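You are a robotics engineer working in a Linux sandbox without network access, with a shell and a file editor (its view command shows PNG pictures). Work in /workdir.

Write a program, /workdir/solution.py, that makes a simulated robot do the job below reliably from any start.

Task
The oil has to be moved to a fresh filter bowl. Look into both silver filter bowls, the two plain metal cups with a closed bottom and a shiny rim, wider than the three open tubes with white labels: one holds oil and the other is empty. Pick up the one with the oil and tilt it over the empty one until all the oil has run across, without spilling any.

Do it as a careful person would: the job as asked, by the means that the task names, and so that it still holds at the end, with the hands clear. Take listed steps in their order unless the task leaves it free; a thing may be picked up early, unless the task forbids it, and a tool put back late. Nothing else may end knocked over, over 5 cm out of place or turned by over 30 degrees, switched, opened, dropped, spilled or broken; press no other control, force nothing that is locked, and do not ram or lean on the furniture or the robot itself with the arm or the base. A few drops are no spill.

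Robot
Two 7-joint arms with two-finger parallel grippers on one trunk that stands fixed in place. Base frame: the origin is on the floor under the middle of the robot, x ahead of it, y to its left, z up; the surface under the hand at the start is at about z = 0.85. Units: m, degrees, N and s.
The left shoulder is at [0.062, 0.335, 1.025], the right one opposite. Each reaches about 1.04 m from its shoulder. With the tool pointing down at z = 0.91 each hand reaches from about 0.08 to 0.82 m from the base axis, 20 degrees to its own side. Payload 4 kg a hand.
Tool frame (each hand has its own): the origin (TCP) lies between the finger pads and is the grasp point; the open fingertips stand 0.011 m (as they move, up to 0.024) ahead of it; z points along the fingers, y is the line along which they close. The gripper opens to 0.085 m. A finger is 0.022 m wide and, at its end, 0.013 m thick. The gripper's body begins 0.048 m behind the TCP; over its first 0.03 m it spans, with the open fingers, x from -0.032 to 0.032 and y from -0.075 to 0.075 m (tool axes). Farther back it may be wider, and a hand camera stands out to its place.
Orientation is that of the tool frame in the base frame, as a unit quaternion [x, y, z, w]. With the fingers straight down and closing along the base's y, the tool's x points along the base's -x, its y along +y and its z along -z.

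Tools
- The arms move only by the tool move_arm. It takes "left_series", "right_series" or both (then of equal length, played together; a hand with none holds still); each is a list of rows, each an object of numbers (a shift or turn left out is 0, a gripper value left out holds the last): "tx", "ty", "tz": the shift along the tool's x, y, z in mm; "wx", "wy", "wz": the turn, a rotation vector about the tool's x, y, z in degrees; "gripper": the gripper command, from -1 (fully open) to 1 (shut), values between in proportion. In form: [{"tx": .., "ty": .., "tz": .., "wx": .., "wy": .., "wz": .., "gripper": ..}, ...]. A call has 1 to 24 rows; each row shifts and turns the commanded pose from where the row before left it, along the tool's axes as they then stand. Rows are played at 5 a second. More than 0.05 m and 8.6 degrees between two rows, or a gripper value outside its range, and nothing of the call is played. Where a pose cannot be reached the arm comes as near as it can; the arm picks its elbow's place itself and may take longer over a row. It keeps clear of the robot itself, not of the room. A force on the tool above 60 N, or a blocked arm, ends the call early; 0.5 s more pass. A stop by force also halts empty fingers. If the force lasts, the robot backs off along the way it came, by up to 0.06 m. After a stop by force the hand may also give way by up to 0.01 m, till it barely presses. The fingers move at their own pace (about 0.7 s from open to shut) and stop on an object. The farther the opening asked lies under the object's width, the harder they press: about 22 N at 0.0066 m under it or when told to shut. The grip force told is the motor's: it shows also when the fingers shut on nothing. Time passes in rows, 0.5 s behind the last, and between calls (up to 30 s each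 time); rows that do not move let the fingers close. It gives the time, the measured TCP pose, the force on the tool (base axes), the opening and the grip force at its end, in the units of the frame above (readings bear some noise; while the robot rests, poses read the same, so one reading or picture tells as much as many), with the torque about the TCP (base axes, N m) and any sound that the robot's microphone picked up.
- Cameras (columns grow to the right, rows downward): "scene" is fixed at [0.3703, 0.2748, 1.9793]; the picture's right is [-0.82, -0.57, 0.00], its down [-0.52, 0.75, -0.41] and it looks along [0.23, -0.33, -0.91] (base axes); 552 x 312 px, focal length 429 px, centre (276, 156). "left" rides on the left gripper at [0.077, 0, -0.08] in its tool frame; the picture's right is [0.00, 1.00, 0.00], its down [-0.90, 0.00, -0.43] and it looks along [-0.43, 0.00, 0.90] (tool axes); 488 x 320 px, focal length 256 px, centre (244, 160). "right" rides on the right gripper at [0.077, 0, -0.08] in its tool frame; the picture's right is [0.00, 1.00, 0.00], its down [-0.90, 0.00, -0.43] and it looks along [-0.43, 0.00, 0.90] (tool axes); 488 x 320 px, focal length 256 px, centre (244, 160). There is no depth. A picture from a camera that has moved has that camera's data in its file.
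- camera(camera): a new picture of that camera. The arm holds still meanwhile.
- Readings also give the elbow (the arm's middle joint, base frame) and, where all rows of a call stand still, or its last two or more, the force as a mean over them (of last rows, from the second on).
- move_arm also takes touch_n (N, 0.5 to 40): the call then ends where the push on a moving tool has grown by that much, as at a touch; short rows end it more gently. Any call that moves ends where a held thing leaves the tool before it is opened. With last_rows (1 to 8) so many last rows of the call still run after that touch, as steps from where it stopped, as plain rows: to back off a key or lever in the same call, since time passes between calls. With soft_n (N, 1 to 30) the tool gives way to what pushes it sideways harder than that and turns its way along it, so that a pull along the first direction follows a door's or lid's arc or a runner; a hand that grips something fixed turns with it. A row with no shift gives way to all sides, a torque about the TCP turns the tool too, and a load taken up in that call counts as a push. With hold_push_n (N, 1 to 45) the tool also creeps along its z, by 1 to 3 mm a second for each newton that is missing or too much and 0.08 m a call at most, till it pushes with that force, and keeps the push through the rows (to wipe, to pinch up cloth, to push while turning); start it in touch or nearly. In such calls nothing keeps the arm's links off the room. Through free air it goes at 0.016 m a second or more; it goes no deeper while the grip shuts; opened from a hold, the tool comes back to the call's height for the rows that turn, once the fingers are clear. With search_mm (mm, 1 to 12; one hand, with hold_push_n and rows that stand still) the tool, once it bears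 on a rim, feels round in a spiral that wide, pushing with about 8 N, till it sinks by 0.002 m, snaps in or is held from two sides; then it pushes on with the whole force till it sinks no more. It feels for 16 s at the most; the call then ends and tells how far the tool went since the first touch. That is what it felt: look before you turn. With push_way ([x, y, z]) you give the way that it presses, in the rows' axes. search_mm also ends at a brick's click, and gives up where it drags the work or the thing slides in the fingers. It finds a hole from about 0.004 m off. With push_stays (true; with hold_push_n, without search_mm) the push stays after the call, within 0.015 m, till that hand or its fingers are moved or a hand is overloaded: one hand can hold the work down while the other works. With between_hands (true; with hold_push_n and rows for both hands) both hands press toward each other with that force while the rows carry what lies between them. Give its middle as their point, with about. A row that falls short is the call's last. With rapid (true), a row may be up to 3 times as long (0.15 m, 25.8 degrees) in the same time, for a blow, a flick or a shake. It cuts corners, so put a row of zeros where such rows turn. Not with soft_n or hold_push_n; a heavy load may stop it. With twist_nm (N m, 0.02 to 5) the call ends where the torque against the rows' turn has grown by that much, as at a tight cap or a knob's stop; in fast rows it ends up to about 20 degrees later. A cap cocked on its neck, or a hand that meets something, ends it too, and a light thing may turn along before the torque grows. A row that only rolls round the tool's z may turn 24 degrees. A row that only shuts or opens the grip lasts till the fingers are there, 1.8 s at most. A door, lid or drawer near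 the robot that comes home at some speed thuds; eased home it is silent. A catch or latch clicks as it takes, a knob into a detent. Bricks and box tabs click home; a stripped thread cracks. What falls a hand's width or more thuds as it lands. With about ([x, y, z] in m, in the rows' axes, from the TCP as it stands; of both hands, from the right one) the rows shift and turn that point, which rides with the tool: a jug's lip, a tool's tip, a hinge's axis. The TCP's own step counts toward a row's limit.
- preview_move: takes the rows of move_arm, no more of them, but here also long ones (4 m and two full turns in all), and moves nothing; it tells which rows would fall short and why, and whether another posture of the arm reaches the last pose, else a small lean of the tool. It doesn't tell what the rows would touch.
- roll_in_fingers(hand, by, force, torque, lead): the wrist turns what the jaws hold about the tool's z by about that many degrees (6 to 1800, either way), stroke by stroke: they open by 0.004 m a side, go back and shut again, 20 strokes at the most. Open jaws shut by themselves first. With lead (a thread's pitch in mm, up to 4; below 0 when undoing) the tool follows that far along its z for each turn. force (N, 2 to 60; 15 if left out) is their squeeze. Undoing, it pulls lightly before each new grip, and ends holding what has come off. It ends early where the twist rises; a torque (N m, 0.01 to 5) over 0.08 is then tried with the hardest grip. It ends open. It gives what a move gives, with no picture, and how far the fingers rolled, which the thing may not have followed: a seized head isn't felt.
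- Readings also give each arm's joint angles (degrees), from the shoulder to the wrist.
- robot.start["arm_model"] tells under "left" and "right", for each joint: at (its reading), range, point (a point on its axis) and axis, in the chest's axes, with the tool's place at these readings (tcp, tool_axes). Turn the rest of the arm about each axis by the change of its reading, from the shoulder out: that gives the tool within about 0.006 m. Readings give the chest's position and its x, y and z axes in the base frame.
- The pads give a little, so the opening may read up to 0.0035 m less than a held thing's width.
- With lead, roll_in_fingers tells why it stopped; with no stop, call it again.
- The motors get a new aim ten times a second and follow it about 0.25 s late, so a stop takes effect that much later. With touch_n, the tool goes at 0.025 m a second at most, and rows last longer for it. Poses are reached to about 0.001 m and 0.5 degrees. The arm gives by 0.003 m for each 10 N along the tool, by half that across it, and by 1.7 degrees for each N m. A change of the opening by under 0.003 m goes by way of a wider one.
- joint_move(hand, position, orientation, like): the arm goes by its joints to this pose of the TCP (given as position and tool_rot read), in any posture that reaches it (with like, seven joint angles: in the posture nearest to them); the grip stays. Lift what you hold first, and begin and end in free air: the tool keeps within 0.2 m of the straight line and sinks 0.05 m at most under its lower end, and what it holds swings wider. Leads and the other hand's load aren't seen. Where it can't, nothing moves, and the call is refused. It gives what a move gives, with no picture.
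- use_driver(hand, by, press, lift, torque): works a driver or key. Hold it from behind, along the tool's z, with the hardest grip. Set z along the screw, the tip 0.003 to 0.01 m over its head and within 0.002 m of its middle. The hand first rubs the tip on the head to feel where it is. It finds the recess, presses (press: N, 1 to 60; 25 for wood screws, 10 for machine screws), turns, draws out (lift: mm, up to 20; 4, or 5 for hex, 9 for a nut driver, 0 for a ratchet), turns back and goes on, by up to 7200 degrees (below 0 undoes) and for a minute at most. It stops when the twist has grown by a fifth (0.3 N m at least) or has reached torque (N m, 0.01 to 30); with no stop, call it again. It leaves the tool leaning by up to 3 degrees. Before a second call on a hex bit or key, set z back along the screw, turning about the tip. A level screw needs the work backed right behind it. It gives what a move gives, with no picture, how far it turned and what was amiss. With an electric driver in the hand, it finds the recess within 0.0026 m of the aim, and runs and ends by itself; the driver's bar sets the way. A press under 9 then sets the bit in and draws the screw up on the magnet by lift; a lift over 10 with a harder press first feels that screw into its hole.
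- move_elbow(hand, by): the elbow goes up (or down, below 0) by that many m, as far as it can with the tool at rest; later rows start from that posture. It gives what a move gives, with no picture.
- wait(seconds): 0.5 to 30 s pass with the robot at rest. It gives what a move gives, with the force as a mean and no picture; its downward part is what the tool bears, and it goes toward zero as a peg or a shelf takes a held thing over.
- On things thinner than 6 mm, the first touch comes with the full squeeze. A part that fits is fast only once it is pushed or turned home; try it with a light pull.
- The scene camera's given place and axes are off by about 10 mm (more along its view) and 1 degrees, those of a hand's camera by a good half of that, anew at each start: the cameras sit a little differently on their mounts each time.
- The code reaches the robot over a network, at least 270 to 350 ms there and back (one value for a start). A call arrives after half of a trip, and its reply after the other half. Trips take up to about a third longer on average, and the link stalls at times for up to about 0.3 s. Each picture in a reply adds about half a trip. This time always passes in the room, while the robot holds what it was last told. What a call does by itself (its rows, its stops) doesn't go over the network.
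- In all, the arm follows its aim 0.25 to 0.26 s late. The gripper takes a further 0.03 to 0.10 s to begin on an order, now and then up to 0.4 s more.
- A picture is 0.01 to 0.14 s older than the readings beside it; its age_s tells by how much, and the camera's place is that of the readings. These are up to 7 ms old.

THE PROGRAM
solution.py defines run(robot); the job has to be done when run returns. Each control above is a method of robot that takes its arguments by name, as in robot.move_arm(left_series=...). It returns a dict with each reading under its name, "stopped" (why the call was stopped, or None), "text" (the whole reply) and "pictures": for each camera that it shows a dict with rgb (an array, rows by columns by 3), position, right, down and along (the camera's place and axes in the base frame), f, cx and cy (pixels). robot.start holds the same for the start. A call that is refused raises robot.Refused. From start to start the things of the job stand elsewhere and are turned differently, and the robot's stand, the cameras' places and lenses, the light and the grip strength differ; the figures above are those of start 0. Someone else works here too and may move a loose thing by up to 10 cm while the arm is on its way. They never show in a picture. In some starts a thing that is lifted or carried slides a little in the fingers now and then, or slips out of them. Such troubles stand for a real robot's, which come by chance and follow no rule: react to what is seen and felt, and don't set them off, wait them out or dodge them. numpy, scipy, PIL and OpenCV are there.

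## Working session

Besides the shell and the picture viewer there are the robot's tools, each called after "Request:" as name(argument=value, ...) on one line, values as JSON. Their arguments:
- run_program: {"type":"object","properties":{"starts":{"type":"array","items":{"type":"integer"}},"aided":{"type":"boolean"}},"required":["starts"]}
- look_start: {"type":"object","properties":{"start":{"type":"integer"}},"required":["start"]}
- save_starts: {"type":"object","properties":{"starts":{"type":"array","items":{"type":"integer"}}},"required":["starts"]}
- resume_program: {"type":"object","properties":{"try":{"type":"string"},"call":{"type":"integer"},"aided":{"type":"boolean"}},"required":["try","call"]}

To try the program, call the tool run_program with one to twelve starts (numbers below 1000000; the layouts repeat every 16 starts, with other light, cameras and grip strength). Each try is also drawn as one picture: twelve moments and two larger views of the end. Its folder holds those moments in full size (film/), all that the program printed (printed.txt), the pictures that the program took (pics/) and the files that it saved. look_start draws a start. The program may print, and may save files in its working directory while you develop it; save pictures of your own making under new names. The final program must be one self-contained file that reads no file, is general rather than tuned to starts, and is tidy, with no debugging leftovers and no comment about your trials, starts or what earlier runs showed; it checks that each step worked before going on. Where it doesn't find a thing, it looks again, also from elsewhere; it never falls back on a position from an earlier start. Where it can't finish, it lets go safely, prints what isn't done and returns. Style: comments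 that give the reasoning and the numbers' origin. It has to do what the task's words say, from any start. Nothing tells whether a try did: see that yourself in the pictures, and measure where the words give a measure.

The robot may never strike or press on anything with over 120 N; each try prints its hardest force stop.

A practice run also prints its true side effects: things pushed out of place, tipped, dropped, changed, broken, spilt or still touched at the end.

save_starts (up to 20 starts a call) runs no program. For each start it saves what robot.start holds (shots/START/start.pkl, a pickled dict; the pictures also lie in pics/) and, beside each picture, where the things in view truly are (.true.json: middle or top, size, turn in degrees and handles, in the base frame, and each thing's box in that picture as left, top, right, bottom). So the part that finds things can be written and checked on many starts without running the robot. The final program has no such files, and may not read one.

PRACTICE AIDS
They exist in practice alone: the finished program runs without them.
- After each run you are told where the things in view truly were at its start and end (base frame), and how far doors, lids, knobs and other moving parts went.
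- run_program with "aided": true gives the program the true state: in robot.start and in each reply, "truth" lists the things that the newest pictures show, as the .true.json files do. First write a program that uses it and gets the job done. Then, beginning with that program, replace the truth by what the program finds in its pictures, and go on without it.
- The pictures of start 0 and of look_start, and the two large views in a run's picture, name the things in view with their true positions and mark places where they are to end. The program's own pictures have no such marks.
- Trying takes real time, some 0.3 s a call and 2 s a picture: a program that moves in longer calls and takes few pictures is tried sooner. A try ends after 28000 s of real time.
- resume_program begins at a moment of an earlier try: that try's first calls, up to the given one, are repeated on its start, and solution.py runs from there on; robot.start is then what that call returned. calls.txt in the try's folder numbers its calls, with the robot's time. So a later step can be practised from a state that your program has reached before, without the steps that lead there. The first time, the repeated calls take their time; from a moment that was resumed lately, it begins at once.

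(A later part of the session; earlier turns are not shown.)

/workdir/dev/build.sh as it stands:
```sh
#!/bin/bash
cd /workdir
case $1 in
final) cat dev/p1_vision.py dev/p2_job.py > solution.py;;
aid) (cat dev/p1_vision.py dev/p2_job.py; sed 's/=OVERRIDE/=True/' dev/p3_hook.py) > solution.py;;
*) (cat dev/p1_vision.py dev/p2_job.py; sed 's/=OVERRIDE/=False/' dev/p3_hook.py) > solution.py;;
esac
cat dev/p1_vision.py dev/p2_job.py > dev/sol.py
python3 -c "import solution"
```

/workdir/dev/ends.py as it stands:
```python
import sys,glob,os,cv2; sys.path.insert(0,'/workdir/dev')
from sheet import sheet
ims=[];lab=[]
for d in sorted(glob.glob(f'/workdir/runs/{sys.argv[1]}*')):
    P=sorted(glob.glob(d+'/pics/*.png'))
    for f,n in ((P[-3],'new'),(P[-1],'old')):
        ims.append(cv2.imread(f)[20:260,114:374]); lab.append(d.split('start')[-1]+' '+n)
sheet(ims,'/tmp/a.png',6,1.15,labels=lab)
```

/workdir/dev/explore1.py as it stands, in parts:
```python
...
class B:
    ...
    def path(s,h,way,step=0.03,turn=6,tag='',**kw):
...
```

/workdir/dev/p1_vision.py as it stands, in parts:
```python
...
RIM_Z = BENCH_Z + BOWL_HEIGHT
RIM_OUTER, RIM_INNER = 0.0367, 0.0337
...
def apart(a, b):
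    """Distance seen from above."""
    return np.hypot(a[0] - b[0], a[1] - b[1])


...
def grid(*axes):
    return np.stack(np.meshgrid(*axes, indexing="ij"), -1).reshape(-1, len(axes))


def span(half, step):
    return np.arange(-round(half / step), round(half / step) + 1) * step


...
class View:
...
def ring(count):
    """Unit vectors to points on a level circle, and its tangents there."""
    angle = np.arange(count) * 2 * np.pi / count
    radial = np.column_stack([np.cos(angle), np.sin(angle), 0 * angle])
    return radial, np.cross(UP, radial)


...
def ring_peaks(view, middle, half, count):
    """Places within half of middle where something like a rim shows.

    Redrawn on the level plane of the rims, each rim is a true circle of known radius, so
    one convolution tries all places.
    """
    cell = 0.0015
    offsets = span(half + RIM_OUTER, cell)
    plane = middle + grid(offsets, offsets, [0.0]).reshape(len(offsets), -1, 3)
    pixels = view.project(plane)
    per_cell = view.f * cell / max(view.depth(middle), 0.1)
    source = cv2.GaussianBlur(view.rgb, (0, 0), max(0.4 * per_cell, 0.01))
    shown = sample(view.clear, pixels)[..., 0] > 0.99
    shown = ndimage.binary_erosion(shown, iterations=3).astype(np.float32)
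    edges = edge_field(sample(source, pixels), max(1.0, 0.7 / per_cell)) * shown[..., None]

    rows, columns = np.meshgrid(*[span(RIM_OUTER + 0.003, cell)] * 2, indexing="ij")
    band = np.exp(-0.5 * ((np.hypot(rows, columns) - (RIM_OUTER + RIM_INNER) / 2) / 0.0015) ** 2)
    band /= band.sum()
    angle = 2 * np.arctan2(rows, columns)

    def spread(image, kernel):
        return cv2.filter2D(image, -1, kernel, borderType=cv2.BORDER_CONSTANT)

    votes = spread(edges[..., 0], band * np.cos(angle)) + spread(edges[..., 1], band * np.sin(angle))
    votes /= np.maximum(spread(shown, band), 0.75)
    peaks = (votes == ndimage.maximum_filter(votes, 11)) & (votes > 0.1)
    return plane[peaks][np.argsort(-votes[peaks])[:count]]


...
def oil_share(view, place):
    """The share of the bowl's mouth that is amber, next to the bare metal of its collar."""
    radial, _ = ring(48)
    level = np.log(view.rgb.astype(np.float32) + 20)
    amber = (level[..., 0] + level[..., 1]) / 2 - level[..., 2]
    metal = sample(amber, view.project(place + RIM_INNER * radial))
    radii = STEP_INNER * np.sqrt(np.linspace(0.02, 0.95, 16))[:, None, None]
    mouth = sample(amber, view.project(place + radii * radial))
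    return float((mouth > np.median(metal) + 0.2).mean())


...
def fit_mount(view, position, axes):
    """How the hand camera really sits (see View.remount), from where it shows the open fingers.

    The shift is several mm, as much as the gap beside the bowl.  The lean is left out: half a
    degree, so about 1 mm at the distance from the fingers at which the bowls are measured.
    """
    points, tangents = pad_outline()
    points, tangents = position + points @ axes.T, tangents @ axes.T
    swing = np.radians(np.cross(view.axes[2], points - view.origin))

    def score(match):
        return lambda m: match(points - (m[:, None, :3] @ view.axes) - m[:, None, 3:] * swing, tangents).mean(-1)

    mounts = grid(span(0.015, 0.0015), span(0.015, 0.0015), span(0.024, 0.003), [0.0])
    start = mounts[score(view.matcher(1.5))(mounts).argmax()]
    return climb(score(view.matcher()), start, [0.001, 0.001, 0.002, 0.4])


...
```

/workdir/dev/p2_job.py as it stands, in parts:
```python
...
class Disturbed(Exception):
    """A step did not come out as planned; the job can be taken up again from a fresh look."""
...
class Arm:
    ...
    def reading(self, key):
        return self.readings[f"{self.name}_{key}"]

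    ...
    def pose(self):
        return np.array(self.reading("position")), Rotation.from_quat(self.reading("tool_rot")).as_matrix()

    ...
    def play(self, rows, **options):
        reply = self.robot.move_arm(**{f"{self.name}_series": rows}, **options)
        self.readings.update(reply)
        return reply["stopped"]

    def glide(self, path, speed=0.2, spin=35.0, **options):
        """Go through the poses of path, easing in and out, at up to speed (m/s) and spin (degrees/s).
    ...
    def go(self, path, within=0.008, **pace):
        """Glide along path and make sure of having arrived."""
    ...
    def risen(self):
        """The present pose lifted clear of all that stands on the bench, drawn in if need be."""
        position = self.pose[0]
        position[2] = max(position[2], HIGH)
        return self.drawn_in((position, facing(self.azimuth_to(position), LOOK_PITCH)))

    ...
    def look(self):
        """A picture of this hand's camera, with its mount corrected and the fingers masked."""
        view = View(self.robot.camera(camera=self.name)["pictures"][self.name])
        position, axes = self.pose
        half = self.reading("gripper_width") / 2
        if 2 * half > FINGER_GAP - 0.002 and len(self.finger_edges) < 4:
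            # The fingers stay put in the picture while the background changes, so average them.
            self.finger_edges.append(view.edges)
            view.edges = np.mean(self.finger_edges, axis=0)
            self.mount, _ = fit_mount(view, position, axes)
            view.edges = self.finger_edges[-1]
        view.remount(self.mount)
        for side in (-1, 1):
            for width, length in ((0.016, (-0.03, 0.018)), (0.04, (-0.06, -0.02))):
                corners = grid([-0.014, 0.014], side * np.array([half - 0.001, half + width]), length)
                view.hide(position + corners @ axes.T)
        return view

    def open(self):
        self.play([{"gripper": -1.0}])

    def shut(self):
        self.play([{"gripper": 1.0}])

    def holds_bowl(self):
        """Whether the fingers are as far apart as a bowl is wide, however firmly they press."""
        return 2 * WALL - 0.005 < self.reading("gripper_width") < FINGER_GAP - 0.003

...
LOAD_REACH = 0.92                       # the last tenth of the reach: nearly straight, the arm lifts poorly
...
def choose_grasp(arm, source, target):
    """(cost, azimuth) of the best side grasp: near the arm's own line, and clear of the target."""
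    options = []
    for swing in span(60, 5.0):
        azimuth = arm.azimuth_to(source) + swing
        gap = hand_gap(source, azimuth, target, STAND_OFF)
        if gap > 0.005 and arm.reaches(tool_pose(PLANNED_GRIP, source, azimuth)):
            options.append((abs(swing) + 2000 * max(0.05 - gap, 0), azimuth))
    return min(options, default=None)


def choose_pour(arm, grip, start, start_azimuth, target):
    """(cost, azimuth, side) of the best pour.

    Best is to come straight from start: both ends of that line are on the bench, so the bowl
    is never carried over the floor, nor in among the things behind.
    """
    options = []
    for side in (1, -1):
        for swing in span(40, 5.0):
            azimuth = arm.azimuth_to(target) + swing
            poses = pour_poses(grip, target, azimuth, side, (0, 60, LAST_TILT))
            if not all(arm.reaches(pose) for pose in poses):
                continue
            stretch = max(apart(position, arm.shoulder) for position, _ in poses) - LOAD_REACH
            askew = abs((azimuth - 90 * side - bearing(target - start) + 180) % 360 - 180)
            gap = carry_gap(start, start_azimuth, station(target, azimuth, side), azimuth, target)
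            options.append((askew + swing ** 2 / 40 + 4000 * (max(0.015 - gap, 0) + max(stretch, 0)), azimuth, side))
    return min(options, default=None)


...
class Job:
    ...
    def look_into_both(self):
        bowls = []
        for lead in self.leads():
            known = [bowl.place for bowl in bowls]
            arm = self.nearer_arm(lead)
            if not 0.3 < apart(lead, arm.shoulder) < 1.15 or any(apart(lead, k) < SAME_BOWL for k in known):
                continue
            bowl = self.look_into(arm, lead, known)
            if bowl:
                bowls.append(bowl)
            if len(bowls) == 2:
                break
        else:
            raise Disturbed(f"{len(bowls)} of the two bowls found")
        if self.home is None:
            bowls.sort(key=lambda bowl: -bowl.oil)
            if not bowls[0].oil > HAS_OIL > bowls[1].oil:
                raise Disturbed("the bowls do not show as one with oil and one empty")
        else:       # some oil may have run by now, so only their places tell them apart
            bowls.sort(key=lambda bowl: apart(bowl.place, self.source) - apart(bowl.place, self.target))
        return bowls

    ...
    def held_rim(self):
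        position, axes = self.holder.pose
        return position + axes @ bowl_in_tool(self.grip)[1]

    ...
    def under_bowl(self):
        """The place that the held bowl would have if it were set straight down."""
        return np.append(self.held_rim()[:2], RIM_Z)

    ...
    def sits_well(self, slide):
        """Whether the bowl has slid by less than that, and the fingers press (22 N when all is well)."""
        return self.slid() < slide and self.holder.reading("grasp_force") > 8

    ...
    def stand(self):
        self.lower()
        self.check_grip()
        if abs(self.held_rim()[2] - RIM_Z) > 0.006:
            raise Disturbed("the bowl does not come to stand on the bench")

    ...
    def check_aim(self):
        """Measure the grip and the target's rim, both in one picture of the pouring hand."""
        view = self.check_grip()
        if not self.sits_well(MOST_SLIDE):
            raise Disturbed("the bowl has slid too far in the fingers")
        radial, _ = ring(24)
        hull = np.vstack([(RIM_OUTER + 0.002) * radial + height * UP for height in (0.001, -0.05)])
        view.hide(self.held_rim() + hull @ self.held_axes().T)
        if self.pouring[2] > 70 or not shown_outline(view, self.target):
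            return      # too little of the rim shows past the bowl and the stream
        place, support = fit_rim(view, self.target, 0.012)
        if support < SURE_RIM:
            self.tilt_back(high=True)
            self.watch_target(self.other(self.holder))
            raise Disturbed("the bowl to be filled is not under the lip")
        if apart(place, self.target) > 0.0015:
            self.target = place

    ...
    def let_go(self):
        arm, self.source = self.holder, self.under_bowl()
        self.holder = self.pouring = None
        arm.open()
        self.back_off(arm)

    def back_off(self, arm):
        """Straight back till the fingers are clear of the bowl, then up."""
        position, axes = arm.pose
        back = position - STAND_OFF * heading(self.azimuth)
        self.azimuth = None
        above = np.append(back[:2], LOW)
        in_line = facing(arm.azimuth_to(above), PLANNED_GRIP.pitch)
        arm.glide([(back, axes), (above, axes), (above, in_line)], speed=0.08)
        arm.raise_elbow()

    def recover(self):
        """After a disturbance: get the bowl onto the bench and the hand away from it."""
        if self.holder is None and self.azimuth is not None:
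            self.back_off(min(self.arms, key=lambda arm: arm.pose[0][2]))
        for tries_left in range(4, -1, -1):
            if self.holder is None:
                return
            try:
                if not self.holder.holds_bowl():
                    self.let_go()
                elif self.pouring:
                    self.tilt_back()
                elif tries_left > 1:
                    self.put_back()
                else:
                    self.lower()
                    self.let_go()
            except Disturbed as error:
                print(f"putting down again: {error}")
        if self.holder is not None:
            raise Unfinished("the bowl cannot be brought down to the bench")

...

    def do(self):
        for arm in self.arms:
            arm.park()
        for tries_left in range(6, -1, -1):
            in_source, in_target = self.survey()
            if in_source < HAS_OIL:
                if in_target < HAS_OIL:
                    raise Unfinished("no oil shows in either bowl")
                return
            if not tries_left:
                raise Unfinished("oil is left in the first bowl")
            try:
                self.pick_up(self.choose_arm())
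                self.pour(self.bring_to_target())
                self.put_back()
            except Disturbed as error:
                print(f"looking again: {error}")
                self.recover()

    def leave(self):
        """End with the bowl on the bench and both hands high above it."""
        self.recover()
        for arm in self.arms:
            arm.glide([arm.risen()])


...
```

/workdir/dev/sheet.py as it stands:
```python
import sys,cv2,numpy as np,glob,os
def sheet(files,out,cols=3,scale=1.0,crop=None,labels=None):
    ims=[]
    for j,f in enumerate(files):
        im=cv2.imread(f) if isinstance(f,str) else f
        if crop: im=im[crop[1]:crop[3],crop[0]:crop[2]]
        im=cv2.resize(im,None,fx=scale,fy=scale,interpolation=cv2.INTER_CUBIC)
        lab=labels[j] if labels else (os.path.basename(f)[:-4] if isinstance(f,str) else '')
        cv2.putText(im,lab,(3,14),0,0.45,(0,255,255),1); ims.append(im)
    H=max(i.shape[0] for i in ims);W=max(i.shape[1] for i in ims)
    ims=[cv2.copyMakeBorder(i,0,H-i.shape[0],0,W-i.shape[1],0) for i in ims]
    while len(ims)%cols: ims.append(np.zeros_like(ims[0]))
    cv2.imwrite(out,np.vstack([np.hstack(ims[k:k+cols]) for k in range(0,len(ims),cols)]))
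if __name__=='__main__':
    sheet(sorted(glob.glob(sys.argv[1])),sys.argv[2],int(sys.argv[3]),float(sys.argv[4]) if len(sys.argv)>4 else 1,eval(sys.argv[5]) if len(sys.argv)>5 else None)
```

View /tmp/a.png

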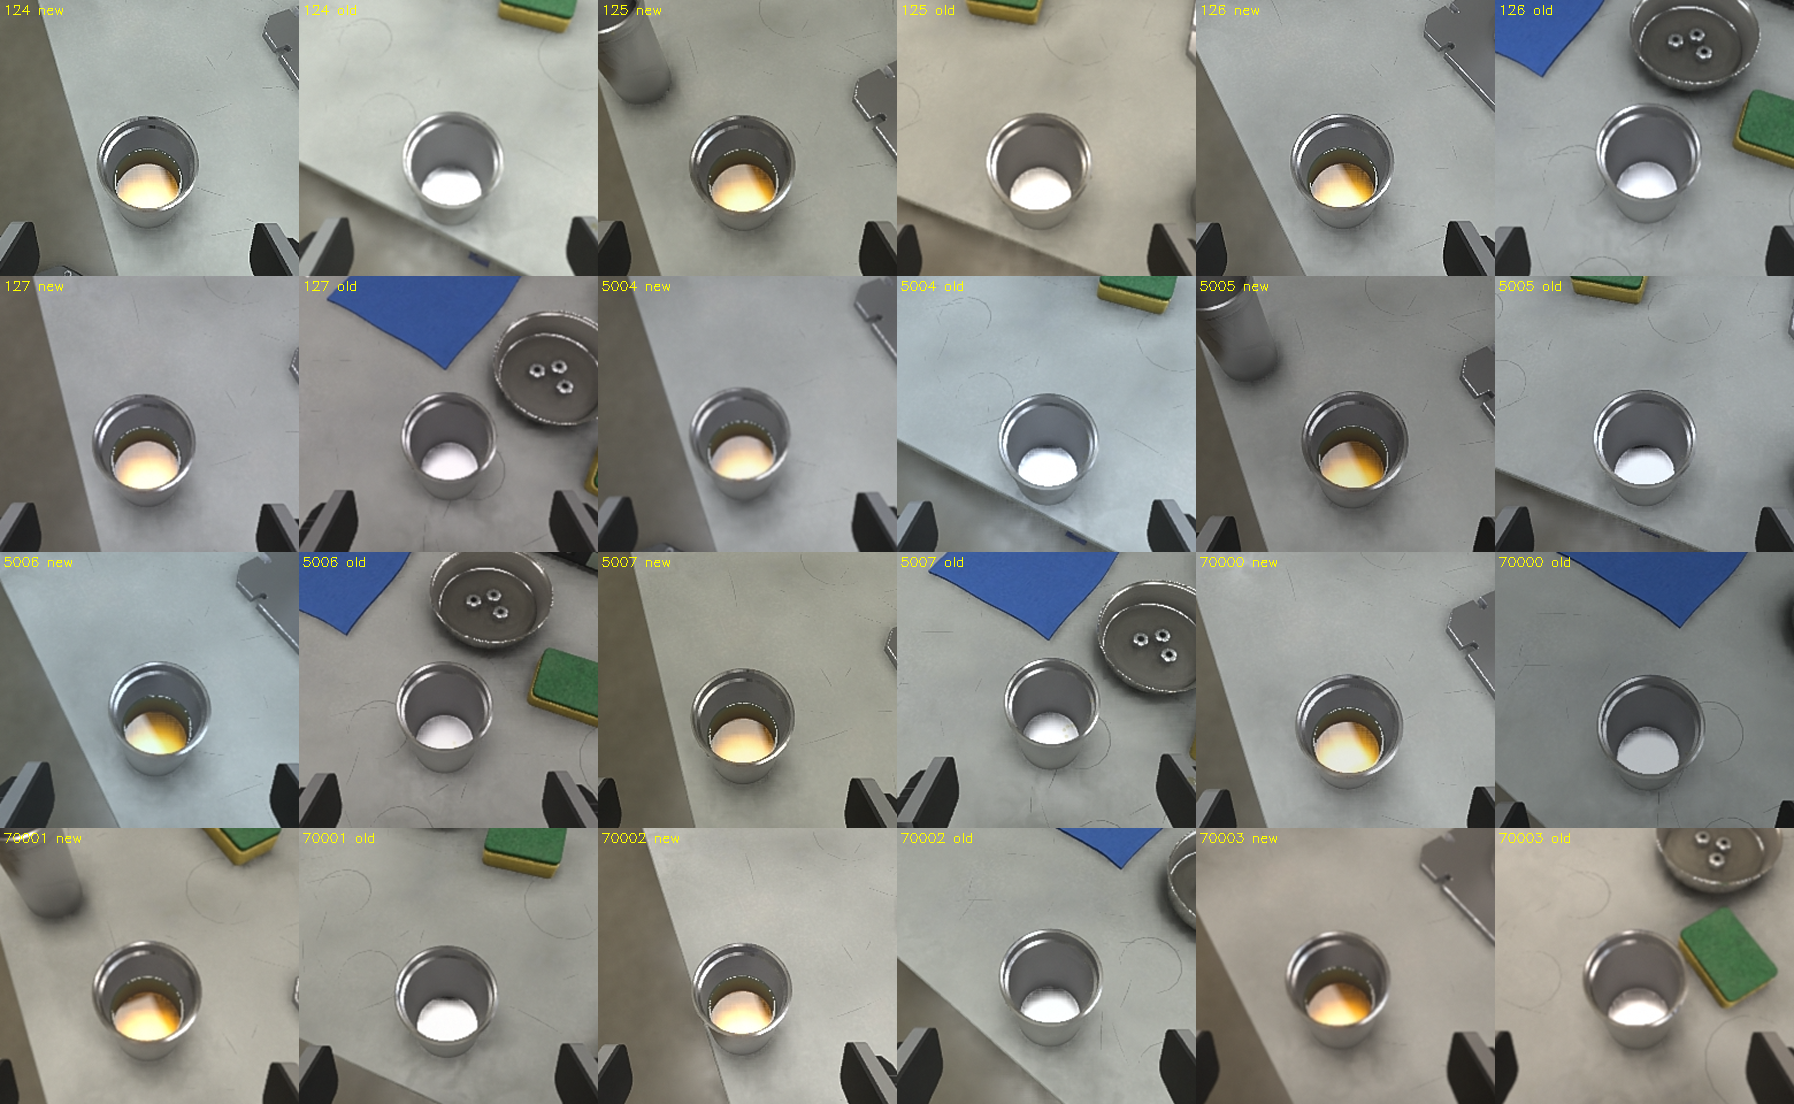

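```bash
cd /workdir && cat > /tmp/v.py <<'E'
import sys,glob,cv2; sys.path.insert(0,'/workdir/dev')
from sheet import sheet
ims=[];lab=[]
for r in ('015_start112','015_start123','015_start114','016_start127','016_start5007','016_start70000'):
    P=sorted(glob.glob(f'/workdir/runs/{r}/pics/*left.png'))
    ims.append(cv2.imread(P[-1])[190:320,300:488]); lab.append(r+' end')
P=sorted(glob.glob('/workdir/runs/015_start112/pics/*left.png'))
for f in P[1:2]+P[11:25]:
    ims.append(cv2.resize(cv2.imread(f),(188,123),interpolation=cv2.INTER_AREA)); lab.append(f[-12:-4])
sheet(ims[:6],'/tmp/a.png',3,3,labels=lab[:6])
sheet(P[11:23],'/tmp/b.png',4,0.95)
E
python3 /tmp/v.py
```

```text
(no output)
```

View /tmp/a.png

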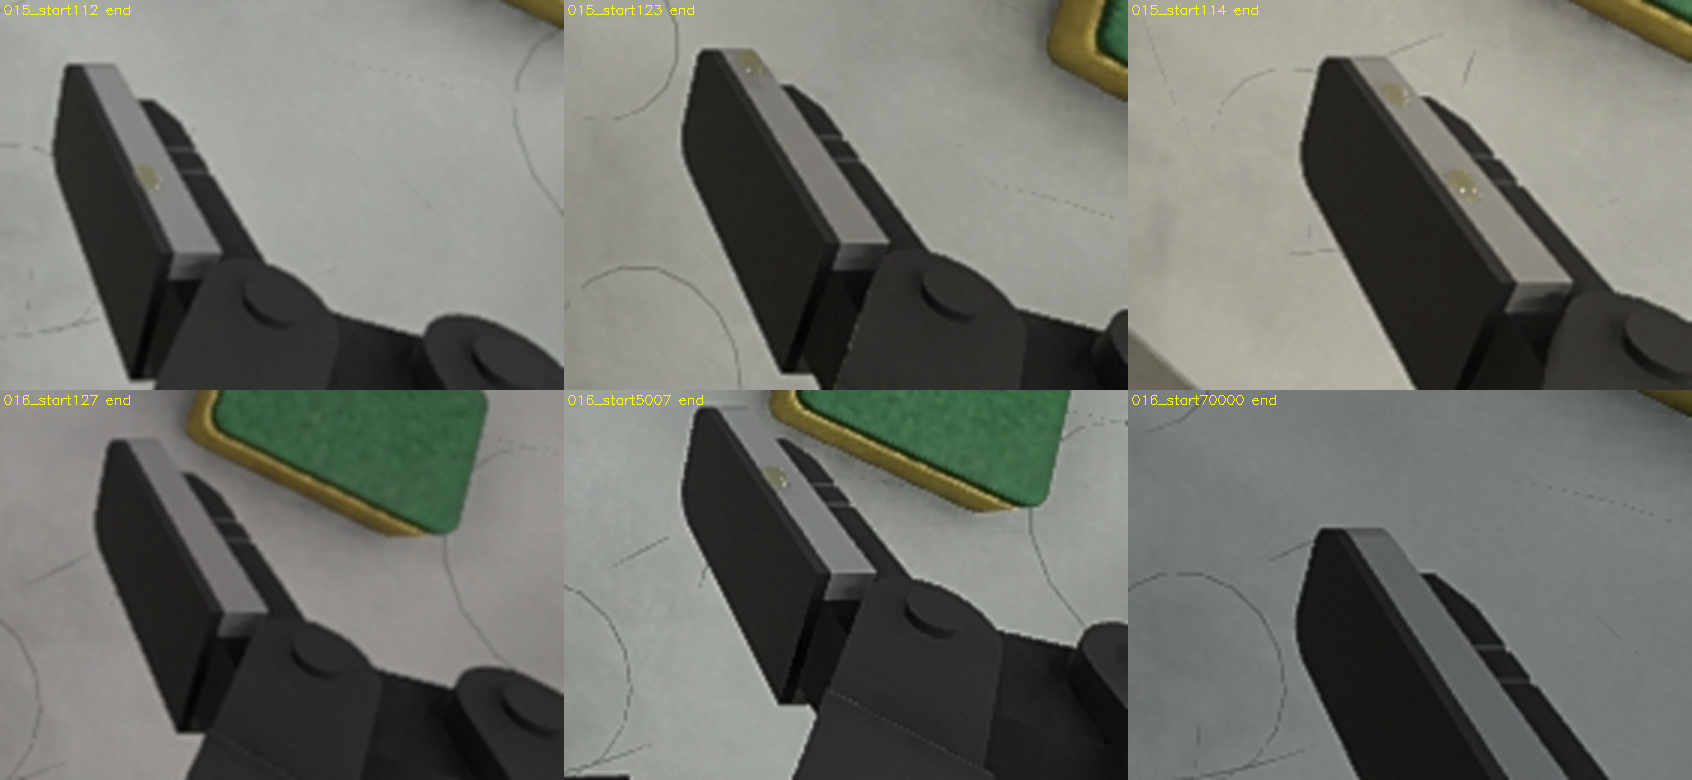

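View /tmp/b.png

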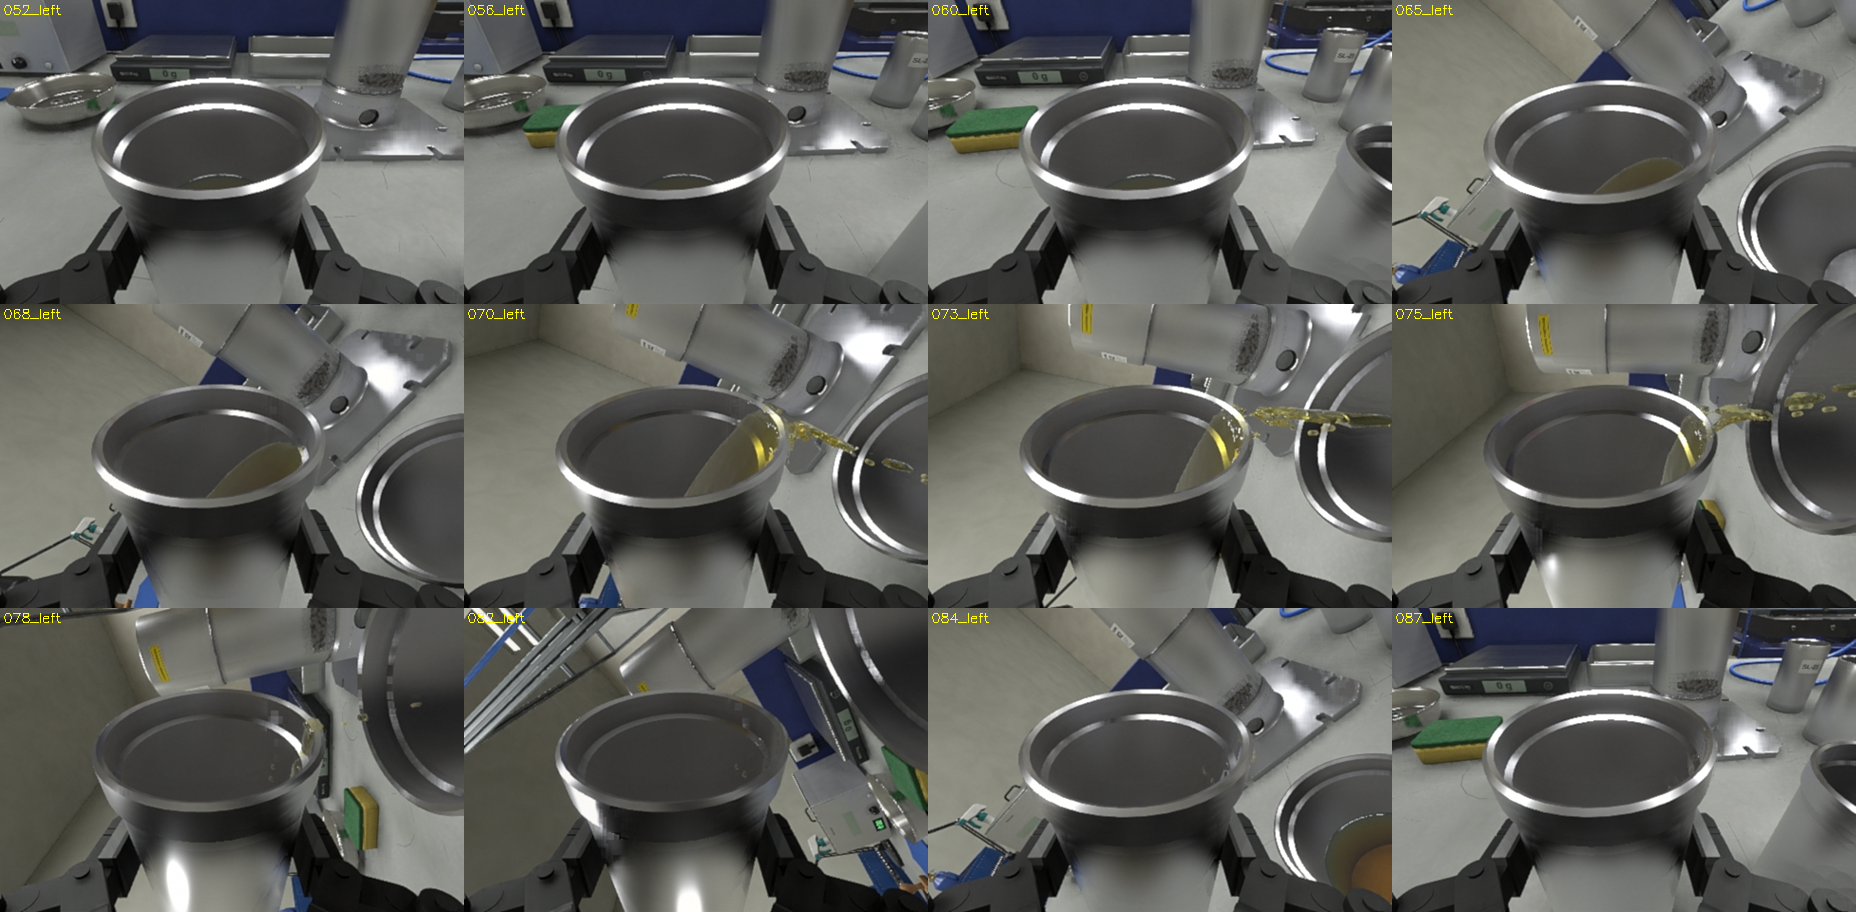

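```bash
cd /workdir && cp dev/p2_job.py dev/p2_job_v5.py && cp dev/p1_vision.py dev/p1_vision_v5.py && python3 - <<'E'
def edit(path, pairs):
    s=open(path).read()
    for a,b in pairs:
        assert s.count(a)==1,(s.count(a),a)
        s=s.replace(a,b)
    open(path,'w').write(s)
edit('dev/p1_vision.py',[
('''    cell = 0.0015
''','''    cell = 0.0015       # half the width of the flat ring
'''),
('''    votes /= np.maximum(spread(shown, band), 0.75)
''','''    votes /= np.maximum(spread(shown, band), 0.75)      # a hidden quarter of the ring is forgiven
'''),
('''    """The share of the bowl's mouth that is amber, next to the bare metal of its collar."""
''','''    """The share of the bowl's mouth that is amber, next to the bare metal of its collar.

    Comparing the two cancels the camera's colour cast.  Amber is a fifth less blue, or more so.
    """
'''),
('''    mounts = grid(span(0.015, 0.0015), span(0.015, 0.0015), span(0.024, 0.003), [0.0])
''','''    # About three times the mount's stated error, which is larger along the view.
    mounts = grid(span(0.015, 0.0015), span(0.015, 0.0015), span(0.024, 0.003), [0.0])
'''),
])
edit('dev/p2_job.py',[
('''        self.play([{"gripper": -1.0}])
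''','''        self.play([{"gripper": -1.0}])
        if self.reading("gripper_width") < 2 * RIM_OUTER + 0.005:
            raise Disturbed(f"the {self.name} fingers do not open")
'''),
('''        for side in (-1, 1):
            for width, length in''','''        for side in (-1, 1):    # a box round each pad and one round each knuckle, 3 mm too large
            for width, length in'''),
('''    """(cost, azimuth) of the best side grasp: near the arm's own line, and clear of the target."""
''','''    """(cost, azimuth) of the best side grasp: near the arm's own line, and clear of the target.

    The cost is in degrees of swing; each mm that the gap lacks of 0.05 counts as two.
    """
'''),
('''    is never carried over the floor, nor in among the things behind.
''','''    is never carried over the floor, nor in among the things behind.  The cost is in degrees off
    that line; each mm too near the target or beyond LOAD_REACH counts as four.
'''),
('''            if not 0.3 < apart(lead, arm.shoulder) < 1.15 or any(''',
 '''            # The arm reaches 1.04, and a lead may be off by 0.1.
            if not 0.3 < apart(lead, arm.shoulder) < 1.15 or any('''),
('''        """Whether the bowl has slid by less than that, and the fingers press (22 N when all is well)."""
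''','''        """Whether the bowl has slid by less than that, and the fingers press with a third of their 22 N."""
'''),
('''        if abs(self.held_rim()[2] - RIM_Z) > 0.006:
''','''        if abs(self.held_rim()[2] - RIM_Z) > 0.006:     # three times the error of the grip
'''),
('''        radial, _ = ring(24)
''','''        radial, _ = ring(24)        # the held bowl hides part of the target
'''),
('''        arm, self.source = self.holder, self.under_bowl()
        self.holder = self.pouring = None
        arm.open()
''','''        arm, self.source = self.holder, self.under_bowl()
        arm.open()
        self.holder = self.pouring = None
'''),
('''        arm.glide([(back, axes), (above, axes), (above, in_line)], speed=0.08)
''','''        arm.go([(back, axes), (above, axes), (above, in_line)], within=0.03, speed=0.08)
'''),
('''        if self.holder is None and self.azimuth is not None:
            self.back_off(min(self.arms, key=lambda arm: arm.pose[0][2]))
        for tries_left in range(4, -1, -1):
            if self.holder is None:
                return
            try:
                if not self.holder.holds_bowl():
''','''        for tries_left in range(4, -1, -1):
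            if self.holder is None and self.azimuth is None:
                return
            try:
                if self.holder is None:
                    self.back_off(min(self.arms, key=lambda arm: arm.pose[0][2]))
                elif not self.holder.holds_bowl():
'''),
('''            arm.glide([arm.risen()])
''','''            arm.go([arm.risen()], within=0.03)
'''),
('''    def do(self):
''','''    def do(self):
        """Each round begins with a look into both bowls, so the last look is the proof of the job."""
'''),
])
E
bash dev/build.sh final; awk 'length>118{print FILENAME": "FNR": "length}' solution.py; diff dev/final_v1.py solution.py | grep -c '^[<>]'; cp solution.py dev/final_v2.py; sed -n '/def let_go/,$p' solution.py
```

```text
44
    def let_go(self):
        arm, self.source = self.holder, self.under_bowl()
        arm.open()
        self.holder = self.pouring = None
        self.back_off(arm)

    def back_off(self, arm):
        """Straight back till the fingers are clear of the bowl, then up."""
        position, axes = arm.pose
        back = position - STAND_OFF * heading(self.azimuth)
        self.azimuth = None
        above = np.append(back[:2], LOW)
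        in_line = facing(arm.azimuth_to(above), PLANNED_GRIP.pitch)
        arm.go([(back, axes), (above, axes), (above, in_line)], within=0.03, speed=0.08)
        arm.raise_elbow()

    def recover(self):
        """After a disturbance: get the bowl onto the bench and the hand away from it."""
        for tries_left in range(4, -1, -1):
            if self.holder is None and self.azimuth is None:
                return
            try:
                if self.holder is None:
                    self.back_off(min(self.arms, key=lambda arm: arm.pose[0][2]))
                elif not self.holder.holds_bowl():
                    self.let_go()
                elif self.pouring:
                    self.tilt_back()
                elif tries_left > 1:
                    self.put_back()
                else:
                    self.lower()
                    self.let_go()
            except Disturbed as error:
                print(f"putting down again: {error}")
        if self.holder is not None:
            raise Unfinished("the bowl cannot be brought down to the bench")

    # ----- all of it

    def do(self):
        """Each round begins with a look into both bowls, so the last look is the proof of the job."""
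        for arm in self.arms:
            arm.park()
        for tries_left in range(6, -1, -1):
            in_source, in_target = self.survey()
            if in_source < HAS_OIL:
                if in_target < HAS_OIL:
                    raise Unfinished("no oil shows in either bowl")
                return
            if not tries_left:
                raise Unfinished("oil is left in the first bowl")
            try:
                self.pick_up(self.choose_arm())
                self.pour(self.bring_to_target())
                self.put_back()
            except Disturbed as error:
                print(f"looking again: {error}")
                self.recover()

    def leave(self):
        """End with the bowl on the bench and both hands high above it."""
        self.recover()
        for arm in self.arms:
            arm.go([arm.risen()], within=0.03)


def run(robot):
    job = Job(robot)
    troubles = (Unfinished, Disturbed, robot.Refused)
    try:
        job.do()
        print("done: the oil is in the fresh bowl, and the emptied bowl is back on the bench")
    except troubles as error:
        print(f"not done: the oil is not known to be in the fresh bowl ({error})")
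    try:
        job.leave()
    except troubles as error:
        print(f"not done: the hands are not clear ({error})")
```

Request:
run_program(starts=[3200,3201,3202,3203,3204,3205,3206,3207,3208,3209,3210,3211])

```text
start 3200: the program ran to its end; ended at 284 s after 124 calls; force stops 0; side effects: none; picture: runs/017_start3200/film.png
truly, at the start (base frame, m): filter bowl middle [0.909, 0.235, 0.91], turned 160.0 degrees; filter bowl middle [0.506, -0.147, 0.91], turned -90.0 degrees
truly, at the end (base frame, m): filter bowl middle [0.91, 0.234, 0.91], turned 147.0 degrees; filter bowl middle [0.506, -0.147, 0.91], turned -90.0 degrees; metal sleeve middle [0.534, -0.442, 0.905], turned -123.0 degrees; filter housing middle [0.721, -0.346, 0.995], turned -131.0 degrees
truly, parts that move: sander trigger turns from 0 (shut) to 6 (open) degrees: -0 at the start, -0 to -0 on the way, -0 at the end; ultrasonic bath power button slides from 0 (shut) to 2 (open) mm: -0 at the start, -0 to -0 on the way, -0 at the end; ultrasonic bath timer knob turns from 0 (shut) to 270 (open) degrees: 0 at the start, 0 to 0 on the way, 0 at the end; tare key slides from 0 (shut) to 2 (open) mm: -0 at the start, -0 to -0 on the way, -0 at the end
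poured 1.9 N of oil
gripping anew: the bowl has slid by 0.014 m
gripping anew: the bowl has slid by 0.025 m
gripping anew: the bowl has slid by 0.021 m
gripping anew: the bowl has slid by 0.023 m
done: the oil is in the fresh bowl, and the emptied bowl is back on the bench

start 3201: the program ran to its end; ended at 166 s after 68 calls; force stops 0; side effects: none; picture: runs/017_start3201/film.png
truly, at the start (base frame, m): filter bowl middle [0.753, 0.067, 0.91], turned -14.0 degrees; filter bowl middle [0.646, -0.103, 0.91], turned -90.0 degrees
truly, at the end (base frame, m): filter bowl middle [0.754, 0.066, 0.91], turned -18.0 degrees; filter bowl middle [0.646, -0.103, 0.91], turned -90.0 degrees; filter housing middle [0.757, -0.382, 0.995], turned -131.0 degrees
truly, parts that move: tare key slides from 0 (shut) to 2 (open) mm: -0 at the start, -0 to -0 on the way, -0 at the end
poured 1.8 N of oil
done: the oil is in the fresh bowl, and the emptied bowl is back on the bench

start 3202: the program ran to its end; ended at 214 s after 88 calls; force stops 0; side effects: none; picture: runs/017_start3202/film.png
truly, at the start (base frame, m): filter bowl middle [0.916, 0.249, 0.91], turned 113.0 degrees; filter bowl middle [0.528, -0.11, 0.91], turned -115.0 degrees
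truly, at the end (base frame, m): filter bowl middle [0.917, 0.248, 0.91], turned 113.0 degrees; filter bowl middle [0.528, -0.11, 0.91], turned -115.0 degrees
truly, parts that move: tare key slides from 0 (shut) to 2 (open) mm: -0 at the start, -0 to -0 on the way, -0 at the end
poured 1.9 N of oil
done: the oil is in the fresh bowl, and the emptied bowl is back on the bench

start 3203: the program ran to its end; ended at 209 s after 83 calls; force stops 0; side effects: none; picture: runs/017_start3203/film.png
truly, at the start (base frame, m): filter bowl middle [0.808, -0.035, 0.91], turned 4.0 degrees; filter bowl middle [0.478, -0.223, 0.91], turned -175.0 degrees
truly, at the end (base frame, m): filter bowl middle [0.809, -0.034, 0.91], turned 4.0 degrees; filter bowl middle [0.478, -0.223, 0.91], turned -175.0 degrees; sponge middle [0.904, -0.098, 0.866]; nut middle [1.026, -0.05, 0.868], turned -95.0 degrees
truly, parts that move: tare key slides from 0 (shut) to 2 (open) mm: -0 at the start, -0 to -0 on the way, -0 at the end
poured 1.8 N of oil
done: the oil is in the fresh bowl, and the emptied bowl is back on the bench

start 3204: the program ran to its end; ended at 221 s after 92 calls; force stops 0; side effects: none; picture: runs/017_start3204/film.png
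truly, at the start (base frame, m): filter bowl middle [0.629, -0.073, 0.91], turned 138.0 degrees; filter bowl middle [0.559, -0.365, 0.91], turned -64.0 degrees
truly, at the end (base frame, m): filter bowl middle [0.629, -0.073, 0.91], turned 143.0 degrees; filter bowl middle [0.559, -0.365, 0.91], turned -64.0 degrees
truly, parts that move: tare key slides from 0 (shut) to 2 (open) mm: -0 at the start, -0 to -0 on the way, -0 at the end
poured 1.9 N of oil
gripping anew: the bowl has slid by 0.023 m
done: the oil is in the fresh bowl, and the emptied bowl is back on the bench

start 3205: the program ran to its end; ended at 190 s after 73 calls; force stops 0; side effects: none; picture: runs/017_start3205/film.png
truly, at the start (base frame, m): filter bowl middle [0.924, 0.091, 0.91], turned -133.0 degrees; filter bowl middle [0.775, 0.0, 0.91], turned 26.0 degrees
truly, at the end (base frame, m): filter bowl middle [0.923, 0.09, 0.91], turned -133.0 degrees; filter bowl middle [0.775, 0.0, 0.91], turned 26.0 degrees; sponge middle [0.977, -0.029, 0.866]; metal sleeve middle [0.583, -0.548, 0.905], turned -133.0 degrees; scouring pad middle [0.453, -0.601, 0.855]; nut middle [1.098, 0.019, 0.868], turned -95.0 degrees; metal sleeve middle [0.605, -0.442, 0.905], turned -123.0 degrees; nut middle [1.125, 0.046, 0.868], turned -135.0 degrees; steel parts dish middle [1.118, 0.028, 0.871], turned -135.0 degrees; nut middle [1.126, 0.019, 0.868], turned -115.0 degrees
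truly, parts that move: tare key slides from 0 (shut) to 2 (open) mm: -0 at the start, -0 to -0 on the way, -0 at the end; ultrasonic bath power button slides from 0 (shut) to 2 (open) mm: -0 at the start, -0 to -0 on the way, -0 at the end
poured 1.7 N of oil
done: the oil is in the fresh bowl, and the emptied bowl is back on the bench

start 3206: the program ran to its end; ended at 197 s after 79 calls; force stops 0; side effects: none; picture: runs/017_start3206/film.png
truly, at the start (base frame, m): filter bowl middle [0.924, 0.098, 0.91], turned 1.0 degrees; filter bowl middle [0.688, 0.006, 0.91], turned 104.0 degrees
truly, at the end (base frame, m): filter bowl middle [0.924, 0.097, 0.91], turned 1.0 degrees; filter bowl middle [0.688, 0.006, 0.91], turned 104.0 degrees; sponge middle [0.977, -0.07, 0.866]; metal sleeve middle [0.583, -0.548, 0.905], turned -133.0 degrees; scouring pad middle [0.453, -0.601, 0.855]; metal sleeve middle [0.605, -0.442, 0.905], turned -123.0 degrees; nut middle [1.098, -0.022, 0.868], turned -95.0 degrees
truly, parts that move: tare key slides from 0 (shut) to 2 (open) mm: -0 at the start, -0 to -0 on the way, -0 at the end; ultrasonic bath power button slides from 0 (shut) to 2 (open) mm: -0 at the start, -0 to -0 on the way, -0 at the end
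poured 1.8 N of oil
done: the oil is in the fresh bowl, and the emptied bowl is back on the bench

start 3207: the program ran to its end; ended at 188 s after 77 calls; force stops 0; side effects: none; picture: runs/017_start3207/film.png
truly, at the start (base frame, m): filter bowl middle [0.856, 0.229, 0.91], turned -134.0 degrees; filter bowl middle [0.786, -0.084, 0.91], turned -11.0 degrees
truly, at the end (base frame, m): filter bowl middle [0.855, 0.229, 0.91], turned -135.0 degrees; filter bowl middle [0.786, -0.084, 0.91], turned -11.0 degrees; filter housing middle [0.757, -0.382, 0.995], turned -131.0 degrees; sponge middle [0.933, -0.056, 0.866]
truly, parts that move: tare key slides from 0 (shut) to 2 (open) mm: -0 at the start, -0 to -0 on the way, -0 at the end
poured 1.7 N of oil
done: the oil is in the fresh bowl, and the emptied bowl is back on the bench

start 3208: the program ran to its end; ended at 181 s after 75 calls; force stops 0; side effects: none; picture: runs/017_start3208/film.png
truly, at the start (base frame, m): filter bowl middle [0.781, 0.098, 0.91], turned 35.0 degrees; filter bowl middle [0.559, -0.072, 0.91], turned -53.0 degrees
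truly, at the end (base frame, m): filter bowl middle [0.782, 0.096, 0.91], turned 35.0 degrees; filter bowl middle [0.559, -0.072, 0.91], turned -53.0 degrees; sponge middle [0.912, -0.035, 0.866]
truly, parts that move: tare key slides from 0 (shut) to 2 (open) mm: -0 at the start, -0 to -0 on the way, -0 at the end
poured 1.7 N of oil
done: the oil is in the fresh bowl, and the emptied bowl is back on the bench

start 3209: the program ran to its end; ended at 197 s after 82 calls; force stops 0; side effects: none; picture: runs/017_start3209/film.png
truly, at the start (base frame, m): filter bowl middle [0.918, 0.182, 0.91], turned -31.0 degrees; filter bowl middle [0.57, -0.116, 0.91], turned 22.0 degrees
truly, at the end (base frame, m): filter bowl middle [0.92, 0.183, 0.91], turned -31.0 degrees; filter bowl middle [0.57, -0.116, 0.91], turned 22.0 degrees; sponge middle [0.917, -0.04, 0.866]; nut middle [1.039, 0.008, 0.868], turned -95.0 degrees; nut middle [1.066, 0.035, 0.868], turned -135.0 degrees; filter housing middle [0.757, -0.382, 0.995], turned -131.0 degrees; steel parts dish middle [1.059, 0.016, 0.871], turned -135.0 degrees; nut middle [1.066, 0.007, 0.868], turned -115.0 degrees
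truly, parts that move: tare key slides from 0 (shut) to 2 (open) mm: -0 at the start, -0 to -0 on the way, -0 at the end
poured 1.8 N of oil
done: the oil is in the fresh bowl, and the emptied bowl is back on the bench

start 3210: the program ran to its end; ended at 191 s after 80 calls; force stops 0; side effects: none; picture: runs/017_start3210/film.png
truly, at the start (base frame, m): filter bowl middle [0.795, 0.212, 0.91], turned 35.0 degrees; filter bowl middle [0.536, -0.042, 0.91], turned -134.0 degrees
truly, at the end (base frame, m): filter bowl middle [0.794, 0.215, 0.91], turned 37.0 degrees; filter bowl middle [0.536, -0.042, 0.91], turned -134.0 degrees; sponge middle [0.856, 0.021, 0.866]
truly, parts that move: sander trigger turns from 0 (shut) to 6 (open) degrees: -0 at the start, -0 to -0 on the way, -0 at the end; tare key slides from 0 (shut) to 2 (open) mm: -0 at the start, -0 to -0 on the way, -0 at the end
poured 1.6 N of oil
done: the oil is in the fresh bowl, and the emptied bowl is back on the bench

start 3211: the program ran to its end; ended at 225 s after 96 calls; force stops 0; side effects: none; picture: runs/017_start3211/film.png
truly, at the start (base frame, m): filter bowl middle [0.951, 0.241, 0.91], turned -146.0 degrees; filter bowl middle [0.668, -0.018, 0.91], turned -39.0 degrees
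truly, at the end (base frame, m): filter bowl middle [0.952, 0.239, 0.91], turned -134.0 degrees; filter bowl middle [0.668, -0.018, 0.91], turned -39.0 degrees; filter housing middle [0.721, -0.346, 0.995], turned -131.0 degrees
truly, parts that move: ultrasonic bath power button slides from 0 (shut) to 2 (open) mm: -0 at the start, -0 to -0 on the way, -0 at the end; ultrasonic bath timer knob turns from 0 (shut) to 270 (open) degrees: 0 at the start, 0 to 0 on the way, 0 at the end; tare key slides from 0 (shut) to 2 (open) mm: -0 at the start, -0 to -0 on the way, -0 at the end
gripping anew: the bowl has slid by 0.024 m
gripping anew: the bowl has slid by 0.027 m
poured 1.7 N of oil
done: the oil is in the fresh bowl, and the emptied bowl is back on the bench
```

```bash
cd /workdir && python3 dev/ends.py 017_
```

```text
(no output)
```

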